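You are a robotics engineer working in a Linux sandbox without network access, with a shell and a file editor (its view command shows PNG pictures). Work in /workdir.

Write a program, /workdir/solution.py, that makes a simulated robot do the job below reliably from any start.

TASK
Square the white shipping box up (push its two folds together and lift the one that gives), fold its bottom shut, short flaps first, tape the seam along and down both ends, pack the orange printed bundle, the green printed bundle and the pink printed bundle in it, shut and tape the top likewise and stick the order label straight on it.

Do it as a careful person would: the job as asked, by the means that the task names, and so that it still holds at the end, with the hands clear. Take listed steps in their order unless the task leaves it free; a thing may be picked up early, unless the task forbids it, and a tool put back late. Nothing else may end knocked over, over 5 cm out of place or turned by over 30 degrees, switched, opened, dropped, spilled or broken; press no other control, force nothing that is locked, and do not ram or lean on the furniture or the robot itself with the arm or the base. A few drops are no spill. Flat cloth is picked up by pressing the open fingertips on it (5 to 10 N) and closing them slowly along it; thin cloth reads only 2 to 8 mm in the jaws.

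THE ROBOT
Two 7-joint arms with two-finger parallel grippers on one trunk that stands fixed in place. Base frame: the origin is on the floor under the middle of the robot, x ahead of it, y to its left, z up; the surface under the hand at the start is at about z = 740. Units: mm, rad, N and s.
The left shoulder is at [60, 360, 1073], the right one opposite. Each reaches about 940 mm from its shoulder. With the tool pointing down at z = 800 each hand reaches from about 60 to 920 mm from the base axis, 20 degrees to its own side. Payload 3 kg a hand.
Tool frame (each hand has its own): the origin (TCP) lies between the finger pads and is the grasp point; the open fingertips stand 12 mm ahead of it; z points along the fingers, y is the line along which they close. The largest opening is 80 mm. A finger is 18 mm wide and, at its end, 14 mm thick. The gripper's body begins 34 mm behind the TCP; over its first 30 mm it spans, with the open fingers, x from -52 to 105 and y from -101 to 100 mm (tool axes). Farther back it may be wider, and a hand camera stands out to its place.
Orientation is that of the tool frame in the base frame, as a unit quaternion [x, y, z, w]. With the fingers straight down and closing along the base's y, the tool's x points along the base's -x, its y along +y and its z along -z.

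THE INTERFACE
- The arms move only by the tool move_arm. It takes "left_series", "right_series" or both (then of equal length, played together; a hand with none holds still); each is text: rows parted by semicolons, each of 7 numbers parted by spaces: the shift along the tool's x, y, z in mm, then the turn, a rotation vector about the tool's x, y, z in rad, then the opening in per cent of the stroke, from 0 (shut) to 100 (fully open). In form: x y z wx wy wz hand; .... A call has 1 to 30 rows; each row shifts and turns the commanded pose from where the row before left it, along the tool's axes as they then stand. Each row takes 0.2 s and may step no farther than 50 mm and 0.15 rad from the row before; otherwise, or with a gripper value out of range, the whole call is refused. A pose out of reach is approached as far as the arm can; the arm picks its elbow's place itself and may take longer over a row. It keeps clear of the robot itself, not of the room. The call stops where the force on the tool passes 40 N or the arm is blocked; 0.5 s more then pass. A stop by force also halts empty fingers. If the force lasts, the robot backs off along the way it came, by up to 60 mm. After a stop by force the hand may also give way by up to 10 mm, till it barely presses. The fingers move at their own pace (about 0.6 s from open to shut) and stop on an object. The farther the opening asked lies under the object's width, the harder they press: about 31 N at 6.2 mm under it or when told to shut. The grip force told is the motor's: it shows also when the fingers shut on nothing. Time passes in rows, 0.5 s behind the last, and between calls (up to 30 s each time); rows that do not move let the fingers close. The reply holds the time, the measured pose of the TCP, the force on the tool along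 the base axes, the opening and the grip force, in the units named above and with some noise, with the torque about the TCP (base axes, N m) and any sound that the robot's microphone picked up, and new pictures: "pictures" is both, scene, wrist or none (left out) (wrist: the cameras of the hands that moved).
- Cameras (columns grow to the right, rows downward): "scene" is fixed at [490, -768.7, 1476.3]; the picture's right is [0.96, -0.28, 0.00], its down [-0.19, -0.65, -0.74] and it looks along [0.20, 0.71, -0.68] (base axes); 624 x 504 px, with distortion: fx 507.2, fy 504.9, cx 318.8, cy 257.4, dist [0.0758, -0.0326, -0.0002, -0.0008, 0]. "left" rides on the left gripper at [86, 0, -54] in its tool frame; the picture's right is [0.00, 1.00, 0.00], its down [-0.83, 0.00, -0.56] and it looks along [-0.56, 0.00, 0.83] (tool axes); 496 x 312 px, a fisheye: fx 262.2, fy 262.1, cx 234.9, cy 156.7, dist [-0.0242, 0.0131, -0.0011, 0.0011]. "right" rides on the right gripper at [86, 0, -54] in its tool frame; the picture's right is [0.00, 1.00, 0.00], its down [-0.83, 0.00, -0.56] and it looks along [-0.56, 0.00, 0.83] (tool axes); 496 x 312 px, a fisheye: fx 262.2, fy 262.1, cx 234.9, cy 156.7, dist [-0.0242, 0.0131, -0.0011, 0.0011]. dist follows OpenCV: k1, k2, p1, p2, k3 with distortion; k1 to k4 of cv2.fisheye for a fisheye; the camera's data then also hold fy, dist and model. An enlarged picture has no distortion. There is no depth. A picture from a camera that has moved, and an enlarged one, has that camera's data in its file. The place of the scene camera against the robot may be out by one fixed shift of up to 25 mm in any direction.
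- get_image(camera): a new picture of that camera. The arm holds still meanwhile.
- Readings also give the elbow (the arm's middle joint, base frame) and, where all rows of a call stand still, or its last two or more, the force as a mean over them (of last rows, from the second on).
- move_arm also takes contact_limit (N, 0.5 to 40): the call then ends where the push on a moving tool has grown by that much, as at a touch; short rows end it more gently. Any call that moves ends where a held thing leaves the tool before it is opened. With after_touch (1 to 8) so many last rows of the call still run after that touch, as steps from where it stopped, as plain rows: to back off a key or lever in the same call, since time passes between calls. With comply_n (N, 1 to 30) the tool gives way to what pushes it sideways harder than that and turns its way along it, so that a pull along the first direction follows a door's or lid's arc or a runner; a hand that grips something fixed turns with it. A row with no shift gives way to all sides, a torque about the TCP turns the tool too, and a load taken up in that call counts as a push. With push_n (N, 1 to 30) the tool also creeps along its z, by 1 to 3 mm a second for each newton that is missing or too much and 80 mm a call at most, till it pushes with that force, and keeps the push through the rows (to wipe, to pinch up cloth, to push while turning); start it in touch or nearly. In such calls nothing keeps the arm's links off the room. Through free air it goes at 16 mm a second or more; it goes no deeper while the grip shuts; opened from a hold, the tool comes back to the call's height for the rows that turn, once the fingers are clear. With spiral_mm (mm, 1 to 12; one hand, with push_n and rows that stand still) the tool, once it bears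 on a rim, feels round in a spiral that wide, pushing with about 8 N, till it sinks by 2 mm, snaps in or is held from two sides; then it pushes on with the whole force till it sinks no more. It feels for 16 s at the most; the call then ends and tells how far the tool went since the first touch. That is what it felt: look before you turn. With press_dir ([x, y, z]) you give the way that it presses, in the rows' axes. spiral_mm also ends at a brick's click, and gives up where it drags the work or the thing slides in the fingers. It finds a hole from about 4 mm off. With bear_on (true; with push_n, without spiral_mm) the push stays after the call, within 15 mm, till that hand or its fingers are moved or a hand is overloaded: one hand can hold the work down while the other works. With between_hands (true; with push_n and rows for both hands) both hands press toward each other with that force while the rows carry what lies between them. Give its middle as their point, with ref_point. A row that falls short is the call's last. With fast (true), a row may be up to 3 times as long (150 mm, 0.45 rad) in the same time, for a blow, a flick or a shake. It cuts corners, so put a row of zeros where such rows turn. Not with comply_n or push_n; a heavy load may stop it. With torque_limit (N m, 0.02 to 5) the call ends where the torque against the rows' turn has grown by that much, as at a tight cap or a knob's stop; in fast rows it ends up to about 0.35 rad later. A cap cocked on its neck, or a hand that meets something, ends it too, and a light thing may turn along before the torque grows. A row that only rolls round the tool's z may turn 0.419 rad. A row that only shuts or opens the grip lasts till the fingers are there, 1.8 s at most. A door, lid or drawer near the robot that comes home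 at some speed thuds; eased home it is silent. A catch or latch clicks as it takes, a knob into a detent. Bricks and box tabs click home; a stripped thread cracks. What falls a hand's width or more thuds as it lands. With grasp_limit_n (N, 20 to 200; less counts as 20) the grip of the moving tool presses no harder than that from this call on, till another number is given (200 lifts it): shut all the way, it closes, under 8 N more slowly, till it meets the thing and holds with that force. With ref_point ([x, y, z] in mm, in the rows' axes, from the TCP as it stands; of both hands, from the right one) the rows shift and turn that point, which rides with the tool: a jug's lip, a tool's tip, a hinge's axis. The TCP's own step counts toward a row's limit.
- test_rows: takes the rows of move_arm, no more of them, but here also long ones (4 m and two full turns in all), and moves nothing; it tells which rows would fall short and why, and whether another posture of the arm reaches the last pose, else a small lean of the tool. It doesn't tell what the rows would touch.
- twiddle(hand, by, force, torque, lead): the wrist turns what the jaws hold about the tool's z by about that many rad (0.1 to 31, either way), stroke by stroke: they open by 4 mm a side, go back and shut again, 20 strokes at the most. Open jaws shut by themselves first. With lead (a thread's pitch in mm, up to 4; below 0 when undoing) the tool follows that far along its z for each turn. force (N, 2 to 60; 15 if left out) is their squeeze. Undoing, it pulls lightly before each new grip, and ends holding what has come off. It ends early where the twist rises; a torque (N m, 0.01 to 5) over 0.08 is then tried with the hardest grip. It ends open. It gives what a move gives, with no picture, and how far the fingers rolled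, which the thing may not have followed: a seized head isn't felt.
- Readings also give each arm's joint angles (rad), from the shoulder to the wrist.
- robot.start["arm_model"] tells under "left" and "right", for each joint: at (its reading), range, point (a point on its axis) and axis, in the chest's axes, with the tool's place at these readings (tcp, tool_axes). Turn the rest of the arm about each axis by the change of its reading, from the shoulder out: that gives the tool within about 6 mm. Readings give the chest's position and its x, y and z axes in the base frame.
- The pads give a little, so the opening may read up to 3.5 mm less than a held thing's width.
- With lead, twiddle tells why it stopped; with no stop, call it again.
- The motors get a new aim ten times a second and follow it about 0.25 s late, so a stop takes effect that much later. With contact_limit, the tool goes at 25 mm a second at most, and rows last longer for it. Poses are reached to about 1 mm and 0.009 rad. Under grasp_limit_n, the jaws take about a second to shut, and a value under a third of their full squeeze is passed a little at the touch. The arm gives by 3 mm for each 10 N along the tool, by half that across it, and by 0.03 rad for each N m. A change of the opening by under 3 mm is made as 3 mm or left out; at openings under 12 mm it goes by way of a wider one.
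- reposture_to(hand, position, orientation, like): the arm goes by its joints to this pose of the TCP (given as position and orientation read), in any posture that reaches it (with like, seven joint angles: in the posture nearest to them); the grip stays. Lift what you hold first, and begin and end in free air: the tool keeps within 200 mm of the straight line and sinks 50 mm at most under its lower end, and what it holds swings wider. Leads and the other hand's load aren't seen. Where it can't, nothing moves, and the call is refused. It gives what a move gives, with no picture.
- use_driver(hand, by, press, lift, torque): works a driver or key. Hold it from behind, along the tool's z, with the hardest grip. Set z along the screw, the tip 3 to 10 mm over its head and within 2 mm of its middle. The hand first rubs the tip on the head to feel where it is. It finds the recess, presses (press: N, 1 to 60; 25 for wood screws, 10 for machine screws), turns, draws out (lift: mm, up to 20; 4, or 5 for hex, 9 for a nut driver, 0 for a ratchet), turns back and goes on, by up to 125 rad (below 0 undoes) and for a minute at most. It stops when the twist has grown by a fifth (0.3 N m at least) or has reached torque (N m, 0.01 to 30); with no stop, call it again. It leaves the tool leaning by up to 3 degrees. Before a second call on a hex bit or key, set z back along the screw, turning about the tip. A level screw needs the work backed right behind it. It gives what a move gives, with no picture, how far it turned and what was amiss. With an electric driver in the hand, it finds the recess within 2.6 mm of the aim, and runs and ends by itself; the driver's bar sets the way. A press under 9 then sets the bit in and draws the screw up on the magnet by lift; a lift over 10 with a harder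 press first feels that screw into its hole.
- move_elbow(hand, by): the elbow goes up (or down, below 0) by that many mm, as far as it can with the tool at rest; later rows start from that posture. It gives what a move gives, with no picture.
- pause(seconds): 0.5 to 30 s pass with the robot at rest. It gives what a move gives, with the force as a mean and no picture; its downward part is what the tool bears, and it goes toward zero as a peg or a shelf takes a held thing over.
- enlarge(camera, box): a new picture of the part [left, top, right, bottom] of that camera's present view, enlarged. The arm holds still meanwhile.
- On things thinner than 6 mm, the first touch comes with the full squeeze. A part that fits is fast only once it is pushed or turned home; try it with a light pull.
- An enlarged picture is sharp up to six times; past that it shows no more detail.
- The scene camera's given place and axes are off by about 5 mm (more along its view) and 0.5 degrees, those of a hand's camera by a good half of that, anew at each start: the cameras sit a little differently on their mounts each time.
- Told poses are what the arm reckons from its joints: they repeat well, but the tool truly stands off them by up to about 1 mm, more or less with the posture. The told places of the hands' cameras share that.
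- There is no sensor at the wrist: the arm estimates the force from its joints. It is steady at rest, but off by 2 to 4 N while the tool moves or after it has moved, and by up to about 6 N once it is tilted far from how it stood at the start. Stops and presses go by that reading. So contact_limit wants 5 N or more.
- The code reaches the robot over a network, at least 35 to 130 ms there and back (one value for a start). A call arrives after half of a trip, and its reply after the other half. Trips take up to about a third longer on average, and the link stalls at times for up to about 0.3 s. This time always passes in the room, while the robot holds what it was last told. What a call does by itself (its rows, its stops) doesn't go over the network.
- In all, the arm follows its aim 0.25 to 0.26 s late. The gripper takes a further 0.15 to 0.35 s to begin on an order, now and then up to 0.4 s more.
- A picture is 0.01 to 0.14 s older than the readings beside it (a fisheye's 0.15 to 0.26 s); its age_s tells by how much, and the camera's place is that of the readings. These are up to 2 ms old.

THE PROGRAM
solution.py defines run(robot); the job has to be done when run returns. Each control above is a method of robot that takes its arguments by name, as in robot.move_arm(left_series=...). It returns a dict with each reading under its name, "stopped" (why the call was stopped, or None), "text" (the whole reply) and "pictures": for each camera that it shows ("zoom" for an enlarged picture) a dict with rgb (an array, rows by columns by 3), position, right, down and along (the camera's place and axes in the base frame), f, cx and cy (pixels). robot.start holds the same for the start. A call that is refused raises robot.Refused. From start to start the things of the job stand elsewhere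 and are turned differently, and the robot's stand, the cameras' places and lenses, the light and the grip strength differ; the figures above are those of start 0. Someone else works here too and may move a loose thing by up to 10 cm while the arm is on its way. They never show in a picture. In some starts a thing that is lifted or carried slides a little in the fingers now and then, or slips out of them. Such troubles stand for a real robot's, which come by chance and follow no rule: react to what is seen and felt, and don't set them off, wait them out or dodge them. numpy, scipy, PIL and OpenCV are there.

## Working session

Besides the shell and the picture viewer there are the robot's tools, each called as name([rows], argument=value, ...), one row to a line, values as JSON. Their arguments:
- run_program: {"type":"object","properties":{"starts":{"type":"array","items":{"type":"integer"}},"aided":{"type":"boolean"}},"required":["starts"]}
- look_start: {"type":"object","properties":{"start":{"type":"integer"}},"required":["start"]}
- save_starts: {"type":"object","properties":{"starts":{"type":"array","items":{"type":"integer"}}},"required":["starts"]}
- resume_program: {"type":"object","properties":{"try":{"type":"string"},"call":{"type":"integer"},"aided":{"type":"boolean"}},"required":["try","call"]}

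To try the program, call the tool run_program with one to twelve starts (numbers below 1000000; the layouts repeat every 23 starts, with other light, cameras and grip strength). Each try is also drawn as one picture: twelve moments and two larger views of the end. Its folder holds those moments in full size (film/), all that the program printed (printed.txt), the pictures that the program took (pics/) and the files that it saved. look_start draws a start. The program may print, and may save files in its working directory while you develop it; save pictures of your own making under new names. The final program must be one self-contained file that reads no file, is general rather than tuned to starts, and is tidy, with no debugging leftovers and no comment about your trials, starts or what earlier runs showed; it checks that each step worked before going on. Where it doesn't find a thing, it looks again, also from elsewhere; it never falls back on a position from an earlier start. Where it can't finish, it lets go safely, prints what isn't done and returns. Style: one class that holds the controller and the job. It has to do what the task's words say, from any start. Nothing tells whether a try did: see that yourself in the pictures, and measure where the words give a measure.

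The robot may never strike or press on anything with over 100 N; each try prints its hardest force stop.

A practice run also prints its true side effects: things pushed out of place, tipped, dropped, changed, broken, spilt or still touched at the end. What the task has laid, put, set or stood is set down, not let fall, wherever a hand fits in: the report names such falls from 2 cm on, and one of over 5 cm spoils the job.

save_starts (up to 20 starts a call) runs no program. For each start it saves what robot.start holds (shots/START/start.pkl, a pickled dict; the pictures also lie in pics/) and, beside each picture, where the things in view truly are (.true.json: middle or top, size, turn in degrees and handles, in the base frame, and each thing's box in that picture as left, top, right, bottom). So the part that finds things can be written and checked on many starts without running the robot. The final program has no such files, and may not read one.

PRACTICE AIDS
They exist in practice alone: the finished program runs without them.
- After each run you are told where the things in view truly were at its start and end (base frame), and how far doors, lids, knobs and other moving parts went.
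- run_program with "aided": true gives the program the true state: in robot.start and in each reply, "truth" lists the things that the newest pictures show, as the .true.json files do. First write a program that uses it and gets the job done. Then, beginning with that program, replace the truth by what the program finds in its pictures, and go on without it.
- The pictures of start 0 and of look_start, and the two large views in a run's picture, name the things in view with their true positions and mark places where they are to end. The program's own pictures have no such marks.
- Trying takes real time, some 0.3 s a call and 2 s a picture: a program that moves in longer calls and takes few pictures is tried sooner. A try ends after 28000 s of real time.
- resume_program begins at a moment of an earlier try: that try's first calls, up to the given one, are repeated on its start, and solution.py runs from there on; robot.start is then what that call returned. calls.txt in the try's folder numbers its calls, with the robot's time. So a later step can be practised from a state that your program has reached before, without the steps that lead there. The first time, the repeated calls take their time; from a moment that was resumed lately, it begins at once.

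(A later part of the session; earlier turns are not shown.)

```bash
cd /workdir && sed -n 1,450p src/e_job.py
```

```text
    # ------------------------------------------------------------ squaring up

    def place_for_flat(self):
        def merit(spot):
            way = [self.box + (spot - self.box) * part for part in np.linspace(0.1, 1.0, 10)]
            room = min(clearance(spot, 215.0, 70.0, self.things), 55.0)
            tightest = min(10.0, *(clearance(on, 215.0, 126.0, self.things) for on in way))
            return room + 3 * tightest - abs(spot[1] - 20.0) / 10

        return max((np.array([self.table_edge + 77.0, y, -90.0]) for y in np.arange(-180.0, 160.0, 5.0)), key=merit)

    def lay_out(self):
        """Slide the flat box under two fingertips to where both folds are free."""
        def press(hand, spot, height):
            centre, u, _ = axes(spot, height)
            return resting(centre - SIDE[hand] * 120.0 * u, Z, downward(-SIDE[hand] * u))

        for _ in range(4):
            goal = self.place_for_flat()
            if np.all(np.abs(self.box - goal) < [12.0, 20.0, 3.0]):
                return
            self.travel(900.0, *(press(hand, self.box, 770.0) for hand in HANDS))
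            self.both(press, [(self.box, 770.0)])
            self.both(press, [(self.box, TABLE + 4.0)], step=5.0, settle=2)
            self.both(press, [(goal, TABLE + 4.0)], step=8.0, swing=2.0, settle=1)
            self.both(press, [(goal, 770.0)], step=10.0)
            self.box = goal
            self.look_at_box('flat')
        raise RuntimeError('the flat box does not slide into place')

    def open_flat(self):
        """Push the folds together, lift the one that gives and bend the creases past square."""
        if self.state == 'flat':
            self.lay_out()
        centre, u, _ = axes(self.box, TABLE + 3.0)
        first = max(2.0, self.corner)
        hinge = centre + (LONG - WIDE * cos(first)) / 2 * u

        def on_fold(hand, long_up, short_up, squeeze, lean=0.0, slide=0.0, lift=0.0):
            pivot = hinge + slide * u + lift * Z
            short = cos(short_up) * u + sin(short_up) * Z
            folds = {'left': pivot + LONG * (sin(long_up) * Z - cos(long_up) * u), 'right': pivot + WIDE * short}
            inward = SIDE[hand] * unit(folds['right'] - folds['left'])
            spread = long_up + short_up
            point = folds[hand] + (squeeze - 1.2 * CARD * sin(spread / 2)) * inward
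            if hand == 'left':
                rotation, above_tip = downward(-u, lean), 1.0
                point = point + np.interp(spread, [60, 100], [0, 8]) * short
            else:
                rotation, above_tip = downward(u, np.interp(spread, [100, 142], [0, 13])), 4.0
            return point + rotation @ [FINGER_HALF, 0.0, above_tip - TIP], rotation, 0.0

        rising = [(0, 6, 10), (0, 12, 9), (0, 20, 6), (4, 22, 6)]
        lifting = [(10, 30, 3), (15, 35, 3), (25, 45, 3, 10, 10), (35, 55, 3, 20, 25), (42, 65, 3, 28, 35),
                   (46, 74, 3, 35, 35), (50, 80, 3, 40, 35), (55, 87, 3, 47, 35)]
        self.both(on_fold, [(0, first, -9, 0, 0, 120 + first), (0, first, -9, 0, 0, 30)])
        self.both(on_fold, [(0, first, -9)], step=8.0)
        self.both(on_fold, [(0, first, 10)], step=3.0, settle=1)
        for stages, step in (rising, 4.0), (lifting, 8.0):
            ahead = [stage for stage in stages if stage[0] + stage[1] > first]
            self.both(on_fold, ahead or [(0, first, 10)], step=step)
        self.trace('open130')
        self.wait(30)
        self.both(on_fold, [(49, 84, 2, 41, 35), (42, 81, 2, 35, 35), (30, 77, 2, 28, 35), (20, 73, 2, 20, 35),
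                            (10, 69, 2, 12, 35), (1, 65, 2, 8, 35)], step=8.0, settle=1)
        self.trace('down')
        self.move(left=shifted(self.aim['left'], -14 * u), right=on_fold('right', 1, 65, -12, 0, 35), step=4.0)
        self.move(left=shifted(self.aim['left'], 200 * Z - 10 * u),
                  right=shifted(self.aim['right'], 30 * u + 150 * Z), step=20.0)
        self.trace('free')
        self.box = np.array([*(hinge - 70.0 * u)[:2], self.box[2]])

    @staticmethod
    def clamp(point, outward, axis, roll, tilt):
        """Open fingertips against a wall; at roll 0 the camera is up and the wrist raised by tilt."""
        rotation = turn(axis, roll) @ frame(-cos(tilt) * outward - sin(tilt) * Z, Z)
        return point - rotation @ [FINGER_HALF * np.clip(tilt / 7.0, -1, 1), 0.0, TIP], rotation, 75.0

    def unclamp(self):
        """Lower the box between the hands until it stands, and part them."""
        self.move(*(shifted(self.aim[hand], -150.0 * Z) for hand in HANDS), step=5.0, contact_limit=8, may_stop=True)
        self.move(*(shifted(self.aim[hand], 40.0 * SIDE[hand] * Y) for hand in HANDS), step=5.0, may_stop=True)

    def stand_up(self):
        """Take the lying sleeve between both hands and stand it on its top flaps."""
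        centre, u, n = axes(self.box)
        start = centre + 80.0 * (1 / sin(self.corner) - 1) * cos(self.corner) * u
        goal = np.array([self.table_edge + 97.0, np.clip(-10.0, centre[1] - 60.0, centre[1] + 60.0), self.box[2]])
        end = axes(goal)[0] + 32.0 * n

        def on_end(hand, part, apart, lift=0.0):
            height = 129.0 * sin(90 * part) + 112.0 * cos(90 * part) + 12.0 * min(1, 8 * part, 8 * (1 - part))
            middle = start + (end - start) * part + (TABLE + 2.0 + height + lift) * Z
            return self.clamp(middle - SIDE[hand] * apart * u, -SIDE[hand] * u, -u, 90 * part - 60, 25.0)

        for hand in HANDS:
            self.rise(1100.0, hand)
            self.repose(hand, on_end(hand, 0, 260.0, 270.0), 'tip')
        self.both(on_end, [(0, 200.0, 60.0), (0, 180.0)], step=30.0)
        self.trace('near')
        for apart in 144.0, 139.0, 135.0, 132.0, 129.0:
            self.both(on_end, [(0, apart)], step=4.0, settle=1)
            if max(np.linalg.norm(self.force(hand)) for hand in HANDS) > 27.0:
                break
        self.log('squeezed', apart, self.force('left'))
        self.trace('clamped')
        self.put_down = self.unclamp
        if apart > 132.0:
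            raise RuntimeError('the sleeve jams between the hands')
        self.both(on_end, [(part, apart) for part in np.linspace(0, 1, 17)], settle=1)
        self.put_down = None
        self.trace('up')
        self.both(on_end, [(1, 165.0)], step=4.0)
        self.both(on_end, [(1, 240.0, 150.0)])
        self.box = goal
        self.go_home()

    def on_long_flap(self, hand, spot, corner, height, opening):
        """The waypoint for pinching a long flap of the upturned box from above."""
        centre, u, n = axes(spot, height)
        across = sin(corner) * n + cos(corner) * u
        point = centre + SIDE[hand] * ((WIDE + CARD) / 2 * across - 90.0 * u)
        return point, downward(-SIDE[hand] * u, 10.0), opening

    def take_long_flaps(self, corner):
        spot = self.box
        self.move(*(shifted(self.aim[hand], (1040.0 - self.aim[hand][0][2]) * Z) for hand in HANDS))
        self.travel(1040.0, *(self.on_long_flap(hand, spot, corner, 1040.0, 50.0) for hand in HANDS))
        self.both(self.on_long_flap, [(spot, corner, 1010.0, 50.0)])
        self.both(self.on_long_flap, [(spot, corner, 974.0, 50.0)], step=5.0, contact_limit=12)
        self.grip(0.0, *HANDS)
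        self.trace('pinched')
        if min(map(self.width, HANDS)) < 0.8:
            raise RuntimeError('the long flaps are not in the fingers')
        self.both(self.on_long_flap, [(spot, corner, 984.0, 0.0)], step=5.0)

    def leave_long_flaps(self):
        self.move(*(shifted(self.aim[hand], -10.0 * Z) for hand in HANDS), step=5.0, settle=1)
        self.grip(60.0, *HANDS)
        self.rise(1040.0, step=25.0)

    def square(self):
        """Shear the standing box by its long flaps until it stays square by itself."""
        def shear(*corners):
            self.both(self.on_long_flap, [(self.box, corner, 984.0, 0.0) for corner in np.linspace(*corners, 8)],
                      step=8.0, settle=1)

        for attempt in range(4):
            if abs(self.corner - 90.0) < 3.0:
                return
            farthest = 132.0 if attempt and self.corner < 90.0 else self.corner
            self.take_long_flaps(self.corner)
            shear(self.corner, farthest)
            self.wait(30 if attempt else 1)
            shear(farthest, 90.0)
            self.leave_long_flaps()
            self.look_at_box('upturned')
        raise RuntimeError('the box does not stay square')

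    # ------------------------------------------------------------ folding

    def fold_short_bottom(self):
        """Press both short flaps far into the upturned box, so that they stay shut."""
        self.square()
        centre, u, n = axes(self.box, CREASES['bottom'][0])

        def on_flap(hand, inward, up):
            point = centre - SIDE[hand] * (LONG / 2 - inward + 40.0) * u + up * Z
            return point + TIP * Z, downward(-n), 100.0

        self.travel(1040.0, *(on_flap(hand, -26, 50) for hand in HANDS))
        self.both(on_flap, [(-26, 50)])
        self.both(on_flap, [(8, 45), (20, 25), (22, 0), (19, -20), (15, -36)], step=6.0, settle=1)
        self.trace('fold')
        self.wait(30)
        self.both(on_flap, [(22, 0), (20, 60), (10, 150)], step=12.0)

    def place_for_box(self):
        """Where the right arm can tape both ends, and the hands and the spread flaps have room."""
        def cost(spot):
            crowding = (max(0.0, 18.0 - clearance(spot, HALF_LONG, HALF_WIDE, self.things))
                        + max(0.0, 10.0 - clearance(spot, LONG / 2, HALF_WIDE + FLAP, {'gun': gun}))
                        + max(0.0, self.things['gun'][1] + 243.0 - spot[1]))
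            return (sum(self.grasp_for(colour, self.things[colour], spot)[0] for colour in COLOURS)
                    + 8 * crowding + abs(spot[1] + 70.0) / 5)

        def turned(x, y):
            arm = [x, y] - SHOULDER['right'][:2]
            return np.array([x, y, bearing(arm) - 41.0 - max(0.0, np.linalg.norm(arm) - 690.0) / 6])

        gun = self.things['gun'] + self.shift_for_gun()
        ahead = np.clip(655.0, self.table_edge + 110.0, self.table_edge + 130.0)
        return min((turned(ahead, aside) for aside in np.arange(-140.0, 41.0, 10.0)), key=cost)

    def carry_box(self):
        """Carry the upturned box by its long flaps to where the rest of the job is done."""
        def carry():
            self.take_long_flaps(90.0)
            self.put_down = self.leave_long_flaps
            way = np.linspace(self.box, goal, 15)
            self.both(self.on_long_flap, [(spot, 90.0, 984.0, 0.0) for spot in way], step=20.0)
            self.box = goal.copy()
            self.release()

        def arrived():
            self.look_at_box('half shut')
            return np.all(np.abs(self.box - goal) < [12.0, 15.0, 4.0])

        goal = self.place_for_box()
        self.persist(carry, arrived)

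    def behind_long_flap(self, hand, end, shut, reach, lean, gap=0.0):
        """Shut fingers on a long flap's outside, reach mm from its crease; shut is 0 upright, 90 closed."""
        centre, u, n = axes(self.box, CREASES[end][1])
        out = SIDE[hand] * n
        rotation = downward(out, lean)
        crease = centre + (WIDE / 2 + CARD / 2) * out + 45.0 * u
        flap, normal = cos(shut) * Z - sin(shut) * out, sin(shut) * Z + cos(shut) * out
        if shut < -lean:
            edge = crease + FLAP * flap + (CARD / 2 + gap) * rotation[:, 0]
            return edge + rotation @ [FINGER_HALF, 0.0, FLAP - reach - TIP], rotation, 0.0
        return resting(crease + reach * flap + (CARD / 2 + gap) * normal, normal, rotation)

    def fold_long_bottom(self):
        def on_flap(hand, *stage):
            return self.behind_long_flap(hand, 'bottom', *stage)

        self.travel(1040.0, *(on_flap(hand, 0, 62, 15, 18) for hand in HANDS))
        self.both(on_flap, [(0, 62, 15, 14)], step=30.0)
        self.both(on_flap, [(shut, np.interp(shut, [45, 90], [62, 48]), 15 + shut / 9, -shut / 45)
                            for shut in range(0, 91, 10)], step=6.0, settle=1)
        self.trace('closed')
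        self.wait(30)
        self.take_over_flaps('bottom')

    def on_seam(self, end, along, aside, swivel, lean, gap, opening):
        """The left hand's waypoint for holding the shut flaps; swivel 0 has the wrist aside, 90 at the near end."""
        centre, u, n = axes(self.box, CREASES[end][1] + CARD / 2 + gap)
        return resting(centre + along * u + aside * n, Z, downward(turn(Z, swivel) @ n, lean), opening)

    def take_over_flaps(self, end):
        """Set the left hand astride the seam's near end, so that it holds both flaps and frees the right."""
        def astride(shut, gap=0.0):
            return self.on_seam(end, -112, 58 * (1 - sin(shut)), 90, 8, 58 * cos(shut) + gap, 60)

        self.move(right=self.behind_long_flap('right', end, 90, 48, 25, -6), step=3.0)
        self.move(left=[self.behind_long_flap('left', end, shut, 50, 25, 3) for shut in (75, 60, 45, 30, 15)]
                  + [self.behind_long_flap('left', end, 10, 110, 25, 20)], step=10.0)
        self.trace('let up')
        self.move(left=[shifted(astride(0, 60), 60 * axes(self.box)[2]), astride(0, 40), astride(10)], step=25.0)
        self.move(left=[astride(shut) for shut in range(20, 81, 10)] + [astride(90, -7)], step=5.0, settle=1)
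        self.trace('astride')
        self.move(right=shifted(self.aim['right'], 60 * Z), step=15.0)
        self.trace('held')
        self.look_at_held_flaps(end)

    def fold_short_top(self):
        """Press both short flaps far in at once, so that the box does not slide; the left wrist leans aside."""
        centre, u, _ = axes(self.box, CREASES['top'][0])

        def on_flap(hand, inward, up):
            point = centre - SIDE[hand] * (LONG / 2 - inward - FINGER_HALF) * u + up * Z
            return resting(point, Z, reaching(hand, point + TIP * Z, downward(-u, 21.0 * (hand == 'left')))[1])

        self.go_home()
        self.travel(970.0, *(on_flap(hand, -38, 100) for hand in HANDS))
        self.both(on_flap, [(-38, 100)])
        self.both(on_flap, [(-38, 61)], step=5.0, contact_limit=10)
        self.both(on_flap, [(0, 58), (16, 42), (22, 15), (22, -7)], step=6.0)
        self.both(on_flap, [(22, -19)], step=4.0, settle=1, contact_limit=20, may_stop=True)
        self.trace('shorts')
        self.wait(30)
        self.both(on_flap, [(22, 0), (20, 60), (10, 120)], step=12.0)

    def over_shorts(self, height, aside=-25.0):
        """The right hand's waypoint with its fingertips between the short top flaps and its body across them."""
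        centre, _, n = axes(self.box, height + TIP)
        return centre + aside * n, downward(-n), 0.0

    def hold_short_top(self):
        """Press the short flaps down; the fingers first push aside a bundle that lies on top of the others."""
        for aside in -25.0, -62.0, 3.0:
            self.move(right=self.over_shorts(830.0, aside), step=15.0, settle=1)
            if self.move(right=self.over_shorts(791.0, aside), step=4.0, settle=1, contact_limit=12, may_stop=True):
                self.move(right=self.over_shorts(791.0), step=3.0)
                return self.press('right', 25.0, 12.0)
            self.move(right=self.over_shorts(830.0, aside), step=15.0)
        raise RuntimeError('the bundles lie too high')

    def fold_long_top(self):
        """Shut the long flaps; the right hand keeps the short ones down till the first lies over them."""
        def on_long(hand, *stage):
            return self.behind_long_flap(hand, 'top', *stage)

        self.travel(950.0, left=on_long('left', -79, 66, 25, 20), right=self.over_shorts(900.0))
        self.hold_short_top()
        self.trace('clamp')
        raising = [(shut, 66, 25, -1) for shut in range(-79, 1, 10)]
        self.move(left=on_long('left', -79, 66, 25, 15), step=20.0)
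        self.move(left=[on_long('left', *stage) for stage in raising]
                  + [on_long('left', shut, 62, 25 + shut / 2, -1) for shut in range(10, 41, 10)], step=6.0, settle=1)
        self.trace('p40')
        self.move(right=[self.over_shorts(900.0), self.over_shorts(960.0, -125.0)], step=15.0)
        self.move(left=[on_long('left', shut, 78 - 0.4 * shut, 57 - 0.3 * shut, -2) for shut in range(50, 91, 10)],
                  step=6.0, settle=1)
        self.trace('p90')
        self.move(right=[shifted(on_long('right', -79, 66, 25, 20), 100.0 * Z), on_long('right', -79, 66, 25, 15)],
                  step=20.0)
        self.move(right=[on_long('right', *stage) for stage in raising]
                  + [on_long('right', shut, np.interp(shut, [40, 90], [62, 48]), 25, -2) for shut in range(10, 91, 10)],
                  step=6.0, settle=1)
        self.trace('q90')
        self.wait(30)
        self.take_over_flaps('top')

    # ------------------------------------------------------------ taping

    def on_gun(self, lift, opening=None, back=0.0):
        centre, u, _ = axes(self.things['gun'], GUN_HEIGHT + lift)
        return centre + turn(Z, bearing(u)) @ GUN_GRIP - back * u, downward(-u, GUN_LEAN), opening

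    def gun_route(self):
        """The way from the lying gun to where it hangs head down by the box; the jaws stay level."""
        centre, u, n = axes(self.box, 1150.0)
        start, end = self.on_gun(300.0), centre + 147.0 * u - 96.0 * n
        route = [self.on_gun(20.0), start]
        for part, yawed, pitch in (0.3, 0.35, 0), (0.6, 0.7, 0), (0.8, 0.9, 15), (1, 1, 35), (1, 1, 90):
            yaw = (1 - yawed) * self.things['gun'][2] + yawed * (self.box[2] - 90.0)
            route.append((start[0] + (end - start[0]) * part, turn(Z, yaw) @ turn(Y, pitch) @ downward(-X, GUN_LEAN)))
        return route

    def shift_for_gun(self, *boxes):
        """The least that the gun has to be slid for the hand to come down clear of the label feeder and the box."""
        def room(name, shift):
            return min(clearance(*block, {name: gun + shift}) for block in blocks)

        gun, label = self.things['gun'], self.things['label']
        blocks = [(label, *LABEL / 2), (label + FEEDER_BEHIND * axes(label)[1], *FEEDER / 2),
                  *((box, HALF_LONG, HALF_WIDE) for box in boxes)]
        tight = min(3.0, room('gun', 0.0))
        for distance, angle in product(range(0, 160, 4), range(90, 271, 30)):
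            shift = distance * turn(Z, angle) @ axes(gun)[1]
            way = [part * shift for part in (0.1, 0.4, 0.7, 1.0)]
            if room('hand on gun', shift) > 3.0 and all(room('gun', on) >= tight for on in way):
                return shift
        raise RuntimeError('there is no room for the hand at the tape gun')

    def right_gun(self):
        """Turn the fallen gun over: held by the handle's end, it swings through between the jaws."""
        def on_end(spot, camera, up, ahead=0.0, lean=0.0):
            centre, u, _ = axes(spot, GUN_HEIGHT + up)
            return centre + (ahead - 42.0) * u, downward(camera * u, lean)

        fallen, place = self.things['gun'], self.gun_place
        self.travel(900.0, right=(*on_end(fallen, -1, 0.0), 70.0))
        self.move(right=on_end(fallen, -1, 60.0))
        self.move(right=on_end(fallen, -1, 0.0), step=5.0, settle=1, contact_limit=12)
        self.grip(0.0, 'right')
        if not self.holds('right', GUN_HANDLE):
            raise RuntimeError('the tape gun is not in the fingers')
        self.trace('end')
        self.move(right=on_end(fallen, -1, 380.0, 60.0), step=12.0, settle=1)
        self.trace('hung')
        self.move(right=on_end(place, -1, 380.0, 60.0, 55.0), step=15.0, swing=5.0, settle=2)
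        self.trace('leaned')
        self.travel(1100.0, right=on_end(place, 1, 380.0, 150.0), step=15.0, swing=6.0)
        self.trace('turned')
        self.move(right=[on_end(place, 1, GUN_SWING * sin(angle), GUN_SWING * (1 - cos(angle)))
                         for angle in range(70, -1, -10)], step=10.0, settle=1)
        self.trace('laid')
        self.grip(70.0, 'right')
        self.things['gun'] = place

    def make_room_at_gun(self):
        """Find the gun, right it, and slide it by its roll until the hand has room at the handle."""
        for _ in range(5):
            self.look_at('gun', 1030.0)
            if self.overturned['gun']:
                self.right_gun()
                continue
            shift = self.shift_for_gun(self.box)
            if not shift.any():
                return
            hub = axes(self.things['gun'])[0] + turn(Z, self.things['gun'][2]) @ GUN_HUB
            press = resting(hub, Z, reaching('right', hub + TIP * Z, downward(-axes(self.box)[2]))[1])
            self.drag('gun', 'right', press, shift + 5.0 * unit(shift))
        raise RuntimeError('the tape gun cannot be laid ready')

    def grip_gun(self):
        """Shut the right hand on the gun's handle; tell whether it is in the fingers."""
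        self.make_room_at_gun()
        self.travel(900.0, right=self.on_gun(0.0, 70.0, 9.0))
        if not (self.move(right=self.on_gun(50.0, back=9.0), settle=1, may_stop=True) and self.sees_gun_below()
                and self.move(right=self.on_gun(0.0, back=9.0), step=5.0, settle=1, contact_limit=12, may_stop=True)):
            return False
        self.grip(36.0, 'right')
        self.move(right=self.on_gun(0.0, back=-4.0), step=2.0, settle=1, may_stop=True)
        self.trace('at gun', False)
        self.grip(0.0, 'right')
        in_hand = downward(-X, GUN_LEAN).T
        self.held = in_hand @ (ROLLER - GUN_GRIP), in_hand
        return self.holds('right', GUN_HANDLE)

    def fetch_gun(self):
        """Bring the gun, anew if it slips, while the left hand keeps the flaps down.

        Any stop of the right hand also slackens the left, which therefore takes up its hold again.
        """
        hold, self.gun_place, lifted = self.aim['left'], self.things['gun'], False
        for _ in range(5):
            self.go_home('right')
            self.move(left=hold, step=3.0)
            if self.grip_gun():
                self.gun_place = self.gun_place if lifted else self.things['gun']
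                self.put_down, lifted = self.lay_gun, True
                if self.move(right=self.gun_route(), step=15.0, swing=5.0, settle=1, may_stop=True):
                    self.true_up('right')
                    self.move(left=hold, step=3.0, settle=1)
                    return
                self.release()
            self.move(left=hold, right=(None, None, 70.0), step=2.0, settle=4, may_stop=True)
        raise RuntimeError('the tape gun does not stay in the hand')

    def lay_gun(self):
        """Lay the gun down at its place, if it is still in the hand."""
        self.things['gun'] = self.gun_place
        route = self.gun_route()[::-1]
        for attempt in range(3):
            if not self.holds('right', GUN_HANDLE):
                break
            nearest = Rotation.from_matrix([self.aim['right'][1].T @ stage[1] for stage in route]).magnitude().argmin()
            self.rise(1060.0, 'right', step=15.0, may_stop=True)
            if attempt:
                self.repose('right', self.on_gun(340.0), 'home')
            if self.move(right=route[-2 if attempt else nearest:], step=15.0, swing=5.0, may_stop=True):
                self.move(right=self.on_gun(0.0), step=4.0, settle=1, may_stop=True)
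                break
        self.grip(70.0, 'right')
        self.held = self.put_down = None
        self.rise(900.0, 'right', step=25.0)

    def return_gun(self):
        """Put the gun back, picking it up first if it has slipped on the way."""
        self.log_gun()
        if self.held is None and not self.grip_gun():
            raise RuntimeError('the tape gun is not in the fingers')
        self.lay_gun()

    def with_gun(self, end, along, up, lean=0.0, twist=0.0):
        """The waypoint that puts the roller's axis over the seam.
```

```bash
cd /workdir && sed -n 451,865p src/e_job.py; cat src/y_exp.py; cat dev/final.py dev/mk.py dev/steps.py
```

```text
        Lean tips the handle toward the robot. Twist turns the hand further about itself, which loads
        the roller against a wall even where the handle pries the jaws apart.
        """
        centre, u, n = axes(self.box, CREASES[end][1] + CARD / 2)
        rotation = turn(n, -lean) @ frame(-n, -Z) @ self.held[1].T
        return centre + along * u + up * Z - rotation @ self.held[0], turn(n, -twist) @ rotation

    def roller(self, end):
        """How far along the seam and how high over it the roller is, by the pose that the arm tells."""
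        (place, rotation), (centre, u, _) = self.pose('right'), axes(self.box, CREASES[end][1] + CARD / 2)
        return (place + rotation @ self.held[0] - centre) @ np.column_stack([u, Z])

    def tape_far_end(self, end):
        """Stick the tape to the far end and roll it up over the edge."""
        at, face, n = partial(self.with_gun, end), HALF_LONG + ROLLER_RADIUS, axes(self.box)[2]
        lean = next((lean for lean in range(-8, 8, 2) if stretch('right', at(face + 10, -TAPE_END, lean)) < REACH), 8)
        self.move(right=at(face + 12, 30), step=15.0, swing=5.0)
        for enough in 0.85, 1.1, 1.4:
            self.move(right=at(face + 12, -TAPE_END, lean), step=12.0, swing=4.0)
            self.move(right=at(face + 6, -TAPE_END, lean), step=5.0, settle=2)
            self.heard, free = '', self.torque('right') @ n
            for twist in np.linspace(0.0, -10.0 * enough, 5):
                self.move(right=at(face - 7, -TAPE_END, lean, twist), step=3.0, swing=1.0, settle=2)
                if free - self.torque('right') @ n > enough:
                    break
            self.move(right=at(face - 7, -8, lean, twist), step=3.0)
            self.log('far %d' % lean, twist, free - self.torque('right') @ n, self.heard.replace('rip', 'r').replace(', ', ''))
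            if self.hears('rip'):
                self.move(right=[at(face - 7, 4, lean / 2), at(face - 7, 20), at(HALF_LONG - 10, 20)],
                          step=3.0, swing=2.0, settle=2)
                return
            self.move(right=at(face + 12, -8, lean), step=5.0, swing=2.0)
        raise RuntimeError('the tape does not stick to the far end')

    def tape_seam(self, end):
        """Roll along the seam, with the left hand going round behind the roller.

        The height at which the roller meets the flaps tells how far the gun has crept in the jaws.
        """
        at, free, height = partial(self.with_gun, end), self.force('right')[2], 20.0
        while self.force('right')[2] - free < 6.0:
            height -= 2.0
            if height < -6.0:
                raise RuntimeError('the tape gun does not meet the flaps')
            self.move(right=at(HALF_LONG - 10, height), settle=2)
        crept = self.roller(end)[1] - ROLLER_RADIUS + 0.4
        self.log('crept', crept, self.force('right')[2] - free)
        self.held = self.held[0] + crept * self.held[1][:, 0], self.held[1]
        self.move(right=at(75, 8.5, -6), step=8.0, swing=2.0)
        self.move(left=[shifted(self.aim['left'], shift) for shift in (30 * Z, 60 * Z + 200 * axes(self.box)[2])])
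        self.hold_box_top(end, 10.0)
        self.log(self.heard.replace('rip', 'r').replace(', ', ''))
        self.heard = ''
        stages = (0, 0), (-40, 10), (-80, 20), (3 - HALF_LONG, 30)
        self.move(right=[at(along, 8.5 - lean / 25, lean) for along, lean in stages], step=8.0)
        self.log(self.heard.replace('rip', 'r').replace(', ', ''))
        if self.hears('snap') or not self.hears('rip'):
            raise RuntimeError('the tape does not run along the seam')

    def tape_near_end(self, end):
        """Swing the handle down round the near edge and roll the tape down; return how far in the roller is pushed."""
        at, face, u = partial(self.with_gun, end), -HALF_LONG - ROLLER_RADIUS, axes(self.box)[1]
        swung = [at(3 - HALF_LONG - 22 * sin(over), 21 * cos(over) - 11, np.interp(over, [0, 90], [30, END_LEAN]))
                 for over in range(15, 91, 15)]
        self.move(right=swung, step=12.0, swing=4.0, settle=2)
        for enough in 6.0, 8.0, 10.0:
            self.heard, free = '', self.force('right') @ u
            for push in range(1, 14, 2):
                self.move(right=at(face + push, -11, END_LEAN), step=3.0, settle=2)
                if free - self.force('right') @ u > enough:
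                    break
            self.heard = ''
            self.move(right=at(face + push + 1, -TAPE_END, END_LEAN), step=3.0, settle=2)
            self.log('near', push, free - self.force('right') @ u, self.roller(end)[1], self.heard.replace('rip', 'r').replace(', ', ''))
            if self.hears('rip'):
                return push
            self.move(right=[at(face - 7, up, END_LEAN) for up in (-TAPE_END, -11)], step=5.0, settle=2)
        raise RuntimeError('the tape does not stick to the near end')

    def cut_tape(self, end, push):
        """Tip the blade against the near end until the tape is heard to part."""
        at, along = partial(self.with_gun, end), push - 1 - HALF_LONG - ROLLER_RADIUS
        self.move(right=at(along, 2 - TAPE_END, 46), step=10.0, swing=3.0, settle=2)
        self.heard = ''
        for lean, twist in (40, 0), (38, 3), (37, 6), (36, 9), (35, 12), (32, 12):
            self.move(right=at(along, 2 - TAPE_END, lean, twist), step=10.0, swing=3.0, settle=2)
            if 'snap' in self.heard:
                break
        self.log('cut at' if 'snap' in self.heard else 'NOT CUT', lean)
        self.move(right=at(along - 50, 2 - TAPE_END, lean), step=5.0, swing=2.0)
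        self.leave_box_top()
        self.move(right=[at(along - 50, 60, lean), at(-100, 70, 15)], step=15.0, swing=5.0)
        if not self.hears('snap'):
            raise RuntimeError('the tape is not cut')

    def tape(self, end):
        """Run one strip up the far end, along the seam and down the near end, and cut it."""
        self.fetch_gun()
        self.log_gun()
        self.tape_far_end(end)
        self.tape_seam(end)
        self.cut_tape(end, self.tape_near_end(end))
        try:
            self.persist(self.return_gun, self.sees_gun_back)
        except RuntimeError as error:
            print('Could not put the tape gun back: %s.' % error)
            self.let_go()
        self.look_at_box(end + ' shut')
        if not self.sees_tape(end):
            raise RuntimeError('the tape is not seen along the seam')

    def hold_box_top(self, end, along):
        """Come from the side and press on the left flap with the left hand."""
        beside = self.on_seam(end, along, 58, 0, 35, 30, 20)
        self.move(left=[shifted(beside, 140 * axes(self.box)[2] + 40 * Z), beside])
        self.move(left=self.on_seam(end, along, 58, 0, 35, -9, 20), step=6.0, settle=1)
        self.trace('rehold')

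    def leave_box_top(self):
        self.move(left=[shifted(self.aim['left'], shift) for shift in (30 * Z, 100 * Z + 150 * Y - 30 * X)], step=25.0)
        self.go_home('left')

    # ------------------------------------------------------------ packing

    def turn_over(self):
        """Take the box between both hands and roll it onto its taped bottom."""
        centre, _, n = axes(self.box)

        def on_wall(hand, height, apart, part, back=0.0):
            point = centre + height * Z + SIDE[hand] * apart * n - back * X
            return self.clamp(point, SIDE[hand] * n, n, 180 * (part - 1), 58 * part - 22)

        for hand in HANDS:
            self.rise(1100.0, hand)
            self.repose(hand, on_wall(hand, 1130.0, 200.0, 0, 70.0), 'turn')
        self.both(on_wall, [(970.0, 140.0, 0), (853.0, 100.0, 0)], step=30.0)
        self.both(on_wall, [(853.0, HALF_WIDE - 6, 0)], step=4.0, settle=2)
        self.trace('squeezed')
        self.put_down = self.unclamp
        self.both(on_wall, [(935.0, HALF_WIDE - 6, 0)], step=10.0)
        self.both(on_wall, [(935.0, HALF_WIDE - 6, part) for part in np.linspace(0, 1, 33)])
        self.both(on_wall, [(822.0, HALF_WIDE - 6, 1)], step=10.0, settle=1)
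        self.both(on_wall, [(800.0, HALF_WIDE - 6, 1)], step=3.0, settle=2, contact_limit=14, may_stop=True)
        self.put_down = None
        self.trace('over')
        self.move(*(shifted(self.aim[hand], 23.0 * SIDE[hand] * n) for hand in HANDS), step=4.0)
        self.both(on_wall, [(950.0, 200.0, 1)])
        self.go_home()

    def spread(self):
        """Bend the long top flaps outward, to give the hand room."""
        centre, _, n = axes(self.box, CREASES['top'][1])

        def on_flap(hand, outward, up, lean=0.0):
            tip = centre + SIDE[hand] * (WIDE / 2 + CARD / 2 + outward) * n + up * Z
            rotation = downward(SIDE[hand] * n, lean)
            return tip - TIP * rotation[:, 2], rotation, 0.0

        self.travel(970.0, *(on_flap(hand, -22, 120, 15) for hand in HANDS))
        self.both(on_flap, [(-22, 58, 15)], step=20.0)
        self.both(on_flap, [(-5, 58, 12), (15, 52, 8), (30, 38, 4), (38, 18), (36, 0)], step=6.0)
        self.both(on_flap, [(32, -18), (27, -32)], step=5.0, settle=3, contact_limit=20, may_stop=True)
        self.trace('spread')
        self.both(on_flap, [(36, 0), (38, 70), (60, 130)], step=10.0)

    def faults(self, hand, waypoint, box):
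        """By how much a hand that is low over the table exceeds what the arm can do and the room that it has."""
        joint = last_joint(hand, waypoint)
        room = hand_clearance(waypoint, {'box': box, 'label': self.things['label']})
        excesses = [stretch(hand, waypoint) - REACH - 6.0, joint - 105.0, -200.0 - joint, (10.0 - room) / 2]
        return np.maximum(excesses, 0.0).sum()

    def grasp_for(self, colour, spot, box):
        """Choose how to take a bundle; return cost and faults, the hand, its pose and the bundle's pose in it."""
        others, choices = {name: where for name, where in self.things.items() if name != colour}, []
        for hand, flip, (pitch, roll, off_centre) in product(HANDS, (0.0, 180.0), GRASPS):
            centre, far, _ = axes([*spot[:2], spot[2] + flip], TABLE + 12.0)
            tip, rotation = centre - off_centre * far, turn(far, roll) @ downward(far, pitch, -far)
            place, rotation = reaching(hand, tip - TIP * rotation[:, 2], rotation)
            lift = max(0.0, np.abs(rotation[2, :2]) @ [FINGER_HALF, 42.0] - 9.0)
            grip, lean = (place + lift * Z, rotation), np.degrees(np.arccos(-rotation[2, 2]))
            lying = rotation.T @ frame(np.cross(rotation[:, 1], far), far)
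            held = lying @ [off_centre, 0.0, 2.0 - lift] + TIP * Z, lying
            faults = (self.faults(hand, grip, box) + max(0.0, lean - 18.0)
                      + max(0.0, 4.0 - clearance([*tip[:2], spot[2]], FINGER_HALF, 42.0, others)))
            cost = lean + off_centre / 3 + 10 * (hand == 'right') + stretch(hand, grip) / 100 + 5 * faults
            choices.append((cost, faults, hand, grip, held))
        return min(choices, key=lambda choice: choice[0])

    def drag_for(self, colour):
        """Choose how to slide a bundle to a better place; return the cost, the hand, its waypoint and the shift."""
        spot, choices = self.things[colour], []
        centre, u, _ = axes(spot, TABLE + SECTIONS[0][1])
        others = {'box': self.box, **{name: where for name, where in self.things.items() if name != colour}}
        for (along, heading), distance in product(DRAGS, (50.0, 90.0, 130.0)):
            shift = distance * turn(Z, heading) @ u
            way = [spot + part * shift for part in (0.0, 0.5, 1.0)]
            room = [min(5.0, clearance(on, BUNDLE_LONG / 2, SECTIONS[0][0] / 2, others)) for on in way]
            beyond = way[2][0] + abs(u[0]) * BUNDLE_LONG / 2 - self.table_edge - TABLE_DEEP
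            if min(room) < room[0] or way[2][0] < self.table_edge + 60.0 or min(beyond, shift[0]) > 10.0:
                continue
            cost = self.grasp_for(colour, way[2], self.box)[0] + distance / 10
            for hand, camera, lean in product(HANDS, range(0, 360, 90), (0.0, 15.0)):
                point = centre + along * u
                press = resting(point, Z, reaching(hand, point + TIP * Z, downward(turn(Z, camera) @ u, lean))[1])
                faults = sum(self.faults(hand, shifted(press, part * shift), self.box) for part in (0, 1))
                choices.append((cost + 5 * faults + stretch(hand, press) / 100, hand, press, shift))
        return min(choices, key=lambda choice: choice[0], default=(np.inf,))

    def pick_bundle(self, colour):
        """Lift a bundle off the table, sliding it first to where the hand has room; return the hand that has it."""
        for attempt in range(3):
            self.go_home()
            self.look_at(colour, 1000.0)
            cost, faults, hand, grip, held = self.grasp_for(colour, self.things[colour], self.box)
            self.log('grasp', cost, faults)
            drag = self.drag_for(colour) if faults > 3.0 and attempt < 2 else (np.inf,)
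            if drag[0] > cost + 10.0:
                break
            self.go_home()
            self.drag(colour, *drag[1:])
        self.go_home(HANDS[hand == 'left'])
        self.travel(960.0, **{hand: (*grip, 70.0)})
        self.move(**{hand: shifted(grip, 110.0 * Z)}, step=30.0, settle=1)
        self.move(**{hand: grip}, step=5.0, settle=1, contact_limit=10)
        self.grip(0.0, hand)
        self.trace('gripped')
        if not self.section(hand):
            raise RuntimeError('the %s bundle is not in the fingers' % colour)
        self.held = held[0] + (self.section(hand)[1] - SECTIONS[0][1]) / 2 * held[1][:, 2], held[1]
        self.put_down = partial(self.return_bundle, hand, grip)
        self.move(**{hand: shifted(grip, 30.0 * Z)}, step=8.0)
        self.rise(990.0, hand, step=20.0)
        return hand

    def return_bundle(self, hand, grip):
        """Lay the bundle, if it is still in the hand, where it was taken from."""
        if self.section(hand):
            self.travel(990.0, **{hand: grip}, step=20.0, swing=5.0)
            self.move(**{hand: shifted(grip, 60.0 * Z)}, step=20.0)
            self.move(**{hand: grip}, step=5.0, contact_limit=8, may_stop=True)

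    def with_bundle(self, aside, height, roll):
        """The waypoint that has the held bundle's middle over the box, its far end a little down."""
        centre, u, n = axes(self.box, height)
        rotation = turn(u, roll) @ turn(n, 9.0) @ frame(Z, u) @ self.held[1].T
        return centre + aside * n - rotation @ self.held[0], rotation

    def lay_in(self, colour):
        """Lay a bundle in the box; the second one also nudges the first against the wall."""
        enter, leave, roll = {'orange': (40, 40, 8), 'green': (-8, 8, 0), 'pink': (-40, -40, -8)}[colour]
        hand = self.pick_bundle(colour)
        self.travel(990.0, **{hand: self.with_bundle(enter, 960.0, roll)}, step=20.0, swing=5.0, settle=1)
        self.look_at_held_bundle(hand, colour)
        self.move(**{hand: self.with_bundle(enter, 950.0, roll)}, step=12.0, swing=4.0)
        self.move(**{hand: self.with_bundle(enter, 815.0, roll)}, step=12.0)
        self.move(**{hand: self.with_bundle(enter, 775.0, roll)}, step=4.0, contact_limit=5, may_stop=True)
        if leave != enter:
            nudge = [shifted(self.aim[hand], 3.0 * Z + aside * axes(self.box)[2]) for aside in (0, leave - enter)]
            self.move(**{hand: nudge}, step=3.0, settle=1)
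        self.trace('low')
        self.grip(60.0, hand)
        self.held = self.put_down = None
        self.rise(990.0, hand, step=20.0)
        self.trace('out')

    def pack(self, colour):
        faces = {colour} | ({'plain'} - self.faces_in_box())
        self.persist(partial(self.lay_in, colour), partial(self.sees_in_box, faces))
        del self.things[colour]

    # ------------------------------------------------------------ labelling

    @staticmethod
    def with_label(point, forward, pitch, opening):
        """Fingers pointing forward and down by pitch, closing from above and below."""
        return point, frame(cos(pitch) * forward - sin(pitch) * Z, np.cross(Z, forward)), opening

    def peel_label(self):
        """Pinch the label's free end and lift it off the feeder."""
        self.look_at('label', 1020.0)
        centre, forward, _ = axes(self.things['label'], LABEL_HEIGHT)
        bar = centre - 36.0 * forward

        def at_bar(back, up, pitch, opening):
            return self.with_label(bar + up * Z - back * (cos(32) * forward - sin(32) * Z), forward, pitch, opening)

        self.travel(950.0, right=at_bar(130, 80, 90, 50.0))
        self.move(right=[at_bar(98, 22, 32, 50.0), at_bar(48, 2, 32, 50.0)], step=25.0, swing=5.0)
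        self.move(right=at_bar(18, 2, 32, 50.0), step=4.0, settle=1, contact_limit=12)
        self.move(right=at_bar(18, 7, 32, 50.0), step=3.0)
        self.grip(0.0, 'right')
        self.move(right=at_bar(22, 20, 32, 0.0), step=3.0)
        self.move(right=at_bar(18, 122, 32, 0.0), step=5.0)
        self.move(right=at_bar(70, 190, 45, 0.0), step=15.0, swing=5.0, settle=1)
        self.trace('peeled')

    def fetch_label(self):
        for _ in range(3):
            with suppress(RuntimeError):
                self.peel_label()
                if not self.sees_label_on_feeder():
                    return
            self.let_go()
        raise RuntimeError('the label does not come off the feeder')

    def lay_label(self):
        """Lay the label along one flap from its far edge; hold the box while the fingers pull off the glue."""
        self.watch_box('left')
        centre, u, n = axes(self.box, CREASES['top'][1] + CARD / 2)

        def over_box(along, up, pitch, opening=0.0):
            return self.with_label(centre + along * u - LABEL_ASIDE * n + up * Z, u, pitch, opening)

        self.repose('right', over_box(-15, 210, 45), 'label')
        self.move(right=over_box(-7, 120, 45), step=15.0, settle=3)
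        self.move(right=over_box(-7, 86, 45), step=3.0, settle=2)
        self.move(right=[over_box(57 - 105.5 * cos(angle), 105.5 * sin(angle), pitch)
                         for angle, pitch in ((45, 46), (35, 50), (25, 56), (18, 62))], step=4.0, settle=2)
        self.trace('laid')
        self.hold_box_top('top', 75.0)
        self.grip(25.0, 'right')
        self.move(right=[over_box(-60, 33, 70, 25.0), over_box(-80, 38, 80, 25.0)], step=3.0)
        self.move(right=over_box(-90, 100, 90, 25.0), step=8.0, settle=1)
        self.trace('let go')
        self.leave_box_top()
        self.look('right')

    def rub_label(self):
        centre, u, n = axes(self.box, CREASES['top'][1] + CARD / 2)
        spots = [resting(centre + along * u - LABEL_ASIDE * n, Z, downward(n)) for along in range(42, -43, -28)]
        self.rise(920.0, 'right')
        self.travel(920.0, right=spots[0])
        for spot in spots:
            self.move(right=shifted(spot, 6.0 * Z), step=10.0, settle=1)
            self.move(right=shifted(spot, -3.0 * Z), step=1.5, settle=2, may_stop=True)
            self.move(right=shifted(spot, 10.0 * Z), step=5.0)
        self.trace('rubbed')

    def stick_label(self):
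        """Bring the label onto the box, anew if it stays on a finger, and rub it down."""
        self.go_home('left')
        self.fetch_label()
        for _ in range(3):
            self.lay_label()
            self.grip(0.0, 'right')
            if self.label_on_box()[0] > 0.4:
                return self.persist(self.rub_label, self.sees_label_straight)
            self.rise(1040.0, 'right', step=15.0)
        raise RuntimeError('the label does not stay on the box')

    # ------------------------------------------------------------ the job

    def release(self):
        """Put down what is being carried."""
        put_down, self.put_down = self.put_down, None
        if put_down:
            with suppress(RuntimeError):
                put_down()

    def let_go(self):
        """Put down what is being carried, open the hands and take them out of the way."""
        self.release()
        self.held = None
        self.move(*((None, None, max(60.0, self.opening[hand])) for hand in HANDS), settle=4, may_stop=True)
        self.go_home()

    def persist(self, step, is_done):
        """Try a step until it is seen to be done, letting go after a mishap."""
        trouble = 'it has no effect'
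        for _ in range(4):
            try:
                step()
            except RuntimeError as error:
                trouble = str(error)
                self.log('\n  RETRY', step, error)
                self.let_go()
            if is_done():
                return
        raise RuntimeError(trouble)

    def advance(self, step, result):
        """Try a step until the box is seen in the state that it leads to."""
        self.persist(step, partial(self.sees_box, result, self.state))

    def steps(self):
        return [('find the things', self.survey),
                ('open the flat box', partial(self.persist, self.open_flat, self.sees_open_sleeve)),
                ('stand it bottom up', partial(self.advance, self.stand_up, 'upturned')),
                ('fold the short bottom flaps', partial(self.advance, self.fold_short_bottom, 'half shut')),
                ('carry it to its place', self.carry_box),
                ('fold the long bottom flaps', self.fold_long_bottom),
                ('tape the bottom', partial(self.tape, 'bottom')),
                ('turn it over', partial(self.advance, self.turn_over, 'upright')),
                ('spread the top flaps', partial(self.advance, self.spread, 'spread')),
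                *(('pack the %s bundle' % colour, partial(self.pack, colour)) for colour in COLOURS),
                ('fold the short top flaps', partial(self.persist, self.fold_short_top, self.sees_bundles_covered)),
                ('fold the long top flaps', self.fold_long_top),
                ('tape the top', partial(self.tape, 'top')),
                ('stick the label on', self.stick_label),
                ('take the hands away', self.go_home)]

    def work(self):
        steps = self.steps()
        for index, (name, step) in enumerate(steps):
            try:
                step()
            except (RuntimeError, self.robot.Refused) as error:
                print('Could not %s: %s.' % (name, error))
                print('Not done:', ', '.join(left for left, _ in steps[index:]) + '.')
                with suppress(RuntimeError, self.robot.Refused):
                    self.let_go()
                return
        print('The box is packed, taped and labelled.')
def probe(s):
    tr = s.trace
    def trace(tag, pic=None):
        s.T = {}; s.note(s.robot.get_image(camera='scene')); tr(tag, True); t = s.T.get('red tape gun')
        if t: print('     gun', t['handles'][0], t['centre'], t['yaw'], t['tilt'])
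    s.trace = trace
    s.make_room_at_gun()
STEPS[NAMES.index('tape1')] = ('tape1', probe)
import glob, re, sys
src = ''.join(open(f).read().rstrip('\n') + '\n\n' + '\n' * ('c_' in f[-9:-6] and 0) for f in sorted(glob.glob('/workdir/src/[a-x]_*.py')))
lines = [l for l in src.split('\n') if not re.match(r'\s*self\.(trace|log|log_\w+)\(', l)]
src = '\n'.join(lines).rstrip('\n') + '\n\n\ndef run(robot):\n    Packer(robot).work()\n'
src = re.sub(r'\n{3,}(    [#@d])', r'\n\n\1', src)
src = re.sub(r'\n{2,}(class |def |# ------)', r'\n\n\n\1', src)
compile(src, 'solution.py', 'exec'); assert 'self.log' not in src and 'self.trace' not in src
open(sys.argv[1] if len(sys.argv) > 1 else '/workdir/solution.py', 'w').write(src); print(len(src.split('\n')), 'lines')
import sys, glob, pickle
# usage: mk.py [stop=..] [resume=try:step] [trace=0/1] [aids=0/1]
o = dict(a.split('=') for a in sys.argv[1:])
src = ''.join(open(f).read() for f in sorted(glob.glob('/workdir/src/[a-x]_*.py')))
res = tuple(o['resume'].split(':')) if 'resume' in o else None
dev = open('/workdir/src/z_dev.py').read().replace('#AIDS', open('/workdir/src/y_aids.py').read() + open('/workdir/src/y_exp.py').read())
src += '\nRESUME = %r\nSTOP = %r\nTRACE = %s\nGUNLOG = %s\nQUIET = %s\n' % (res, o.get('stop'), o.get('trace', '0'), o.get('gunlog', '0'), o.get('quiet', '0')) + open('/workdir/dev/steps.py').read() + dev
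open('/workdir/solution.py', 'w').write(src); compile(src, 'solution.py', 'exec')
if res: print('resume', res[0], 'call', pickle.load(open('/workdir/runs/%s/at_%s.pkl' % res, 'rb'))[0])
NAMES = 'survey open tip short carry long tape1 flip splay orange green pink shorts top tape2 label home'.split()
STEPS = [(name, lambda s, i=i: s.steps()[i][1]()) for i, name in enumerate(NAMES)]
```

```bash
cd /workdir && cat dev/lib.py dev/ed.py dev/show.py dev/mkstate.py; ls runs | tail -30; ls runs/108_start53 | head; sed -n 1,12p runs/108_start53/calls.txt
```

```text
import glob, pickle, json, time, sys
src=''.join(open(f).read() for f in sorted(glob.glob('/workdir/src/[a-x]_*.py')))
exec(compile(src,'src','exec'))
np.set_printoptions(precision=2, suppress=True, linewidth=200)
def shot(i):
    s=pickle.load(open(f'/workdir/shots/{i}/start.pkl','rb')); T={}
    for cam in ('scene','left','right'):
        j=json.load(open(f'/workdir/shots/{i}/pics/000_{cam}.true.json'))
        for t in (j if isinstance(j,list) else j['things']): T[t['name']]=t
    return s,T
def ortho(c, spot, z, hu, hn, k=2., tone=None):
    o,u,n=axes(spot,z)
    a=np.arange(-hu,hu,1/k); b=np.arange(hn,-hn,-1/k)
    P=o+a[None,:,None]*u+b[:,None,None]*n
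    x,y=project(c,P)
    return cv2.remap(c['rgb'] if tone is None else c['tones'][tone],x.astype(np.float32),y.astype(np.float32),cv2.INTER_CUBIC)
def load(f): return pickle.load(open(sorted(glob.glob('/workdir/runs/'+f))[0],'rb'))
def ticks(im,k=2.):
    im=np.ascontiguousarray(im[:,:,::-1]); h,w=im.shape[:2]
    for a in range(-300,301,10):
        L=12 if a%50==0 else 5
        cv2.line(im,(int(w/2+a*k),0),(int(w/2+a*k),L),(0,255,255),1); cv2.line(im,(0,int(h/2+a*k)),(L,int(h/2+a*k)),(0,255,255),1)
    cv2.drawMarker(im,(w//2,h//2),(0,255,255),cv2.MARKER_CROSS,8)
    return im
def mont(ims,k,out='/workdir/pics/m.png'):
    H=max(i.shape[0] for i in ims); W=max(i.shape[1] for i in ims)
    ims=[np.pad(i,((0,H-i.shape[0]+2),(0,W-i.shape[1]+2),(0,0))) for i in ims]; ims+=[np.zeros_like(ims[0])]*(-len(ims)%k)
    cv2.imwrite(out,np.vstack([np.hstack(ims[i:i+k]) for i in range(0,len(ims),k)]))
def prep(c, off=None):
    c=dict(c); c['tones']=tones(c['rgb']); c['position']=np.array(c['position'],float)
    if off is not None: c['position']=c['position']+np.array([c['right'],c['down'],c['along']]).T@off
    return c
def calib(c, p, R, w):
    c=prep(c); yaw=bearing(-R[:,0])
    pose,q=fit([c],lambda _:pads_model(w),[p[0],p[1],yaw,p[2],0],[10,10,0,10,0],2.0)
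    d=p-pose[[0,1,3]]
    return np.array([c['right'],c['down'],c['along']])@d,q
def calibs(s):
    return {h:calib(s['pictures'][h],np.array(s[h+'_position']),Rotation.from_quat(s[h+'_orientation']).as_matrix(),s[h+'_width']) for h in HANDS}
def draw(c,model,pose,k=1):
    im=cv2.resize(np.ascontiguousarray(c['rgb'][:,:,::-1]),None,fx=k,fy=k,interpolation=cv2.INTER_CUBIC)
    for _,P,_ in model:
        x,y=project(c,P@turn(Z,pose[2]).T+[pose[0],pose[1],pose[3]])
        for a,b in zip(x,y): cv2.circle(im,(int((a+.5)*k),int((b+.5)*k)),1,(0,255,255),-1)
    return im
def truths(T):
    o={}
    for c in COLOURS:
        t=T.get(c+' printed bundle')
        if t: o[c]=np.array([*t['centre'][:2],t['yaw']])
    t=T.get('red tape gun')
    if t: o['gun']=np.array([*t['handles'][0][:2],t['yaw']])
    t=T.get('order label')
    if t: o['label']=np.array([*t['centre'][:2],t['yaw']+90])
    t=T.get('white shipping box inside')
    if t: c, u, n = axes([*t['top'][:2], t['yaw']]); o['flat']=np.array([*(c + 80 * u + 40 * n)[:2], t['yaw']])
    return o
def builder(k): return {'gun':gun_model,'label':label_model,'flat':flat_model}.get(k, lambda _:bundle_model(k,768.,0))
def err(p,t): e=p[:3]-t[:3]; e[2]=(e[2]+90)%180-90; return e
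_C={}
def cal(i):
    if i not in _C: _C[i]=calibs(shot(i)[0])
    return _C[i]
def pic(t, n):
    f=sorted(glob.glob('/workdir/runs/%s/pics/%03d_*.png'%(t,n)))[0]; c=json.load(open(f[:-4]+'.json'))
    c={k:np.array(v) if isinstance(v,list) else v for k,v in c.items()}; c['rgb']=cv2.imread(f)[:,:,::-1].copy(); return prep(c)
def sub(f, a, b, n=1):
    f='/workdir/src/'+{'a':'a_head.py','b':'b_vision.py','c':'c_ctrl.py','d':'d_look.py','e':'e_job.py','y':'y_aids.py','z':'z_dev.py'}.get(f,f)
    s=open(f).read(); assert s.count(a)>=1, (f,a); assert n==0 or s.count(a)==1, ('many',f,a); open(f,'w').write(s.replace(a,b))
def cut(f, a, b, new):
    f='/workdir/src/'+{'a':'a_head.py','b':'b_vision.py','c':'c_ctrl.py','d':'d_look.py','e':'e_job.py','y':'y_aids.py','z':'z_dev.py'}.get(f,f)
    s=open(f).read(); assert s.count(a)==1,(a,s.count(a)); i=s.index(a); j=s.index(b,i+1) if b else len(s); open(f,'w').write(s[:i]+new+s[j:])
import sys, cv2, glob, numpy as np
t=sys.argv[1]; ims=[]
for n in sys.argv[3:]:
    f=sorted(glob.glob('/workdir/runs/%s/pics/%s*.png'%(t,n)) or glob.glob('/workdir/runs/%s/film/%s*.png'%(t,n.lstrip('f'))))[0]
    im=cv2.imread(f); im=cv2.resize(im,None,fx=312/im.shape[0],fy=312/im.shape[0]); cv2.putText(im,f.split('/')[-1][:-4],(4,14),0,.5,(0,255,255),1); ims.append(im)
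k=int(sys.argv[2]); H=max(i.shape[0] for i in ims); W=max(i.shape[1] for i in ims)
ims=[np.pad(i,((0,H-i.shape[0]+2),(0,W-i.shape[1]+2),(0,0))) for i in ims]; ims+=[np.zeros_like(ims[0])]*(-len(ims)%k)
cv2.imwrite('/workdir/pics/m.png',np.vstack([np.hstack(ims[i:i+k]) for i in range(0,len(ims),k)]))
from lib import *
def mkstate(t, step, call, **state):
    mounts={}
    for h,n in ('left',1),('right',2):
        c=pic(t,n); R=np.array([c['right'],c['down'],c['along']]).T@np.array([[0,1,0],[-.826,0,-.5636],[-.5636,0,.826]])
        mounts[h]=calib(c,c['position']-R@[86,0,-54],R,79.9)[0]
    print(mounts)
    pickle.dump((call,dict(mounts=mounts,**state)),open('/workdir/runs/%s/at_%s.pkl'%(t,step),'wb'))
104_start20
105_start22
106_start43
106_start44
106_start45
106_start46
106_start47
106_start48
106_start49
106_start50
106_start51
106_start52
107_start46
108_start53
108_start54
108_start55
108_start56
108_start57
108_start58
108_start59
108_start60
108_start61
108_start62
109_start55
109_start56
109_start61
110_start56
111_start60
112_start54
113_start55
calls.txt
film
film.png
pics
printed.txt
solution.py
1 0.1 s get_image
2 0.2 s get_image
3 1.2 s move_arm
4 2.3 s reposture_to
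5 3.9 s reposture_to
6 5.1 s move_arm
7 5.1 s get_image
8 5.2 s get_image
9 17.9 s move_arm
10 18.0 s get_image
11 18.1 s get_image
12 19.8 s move_arm
```

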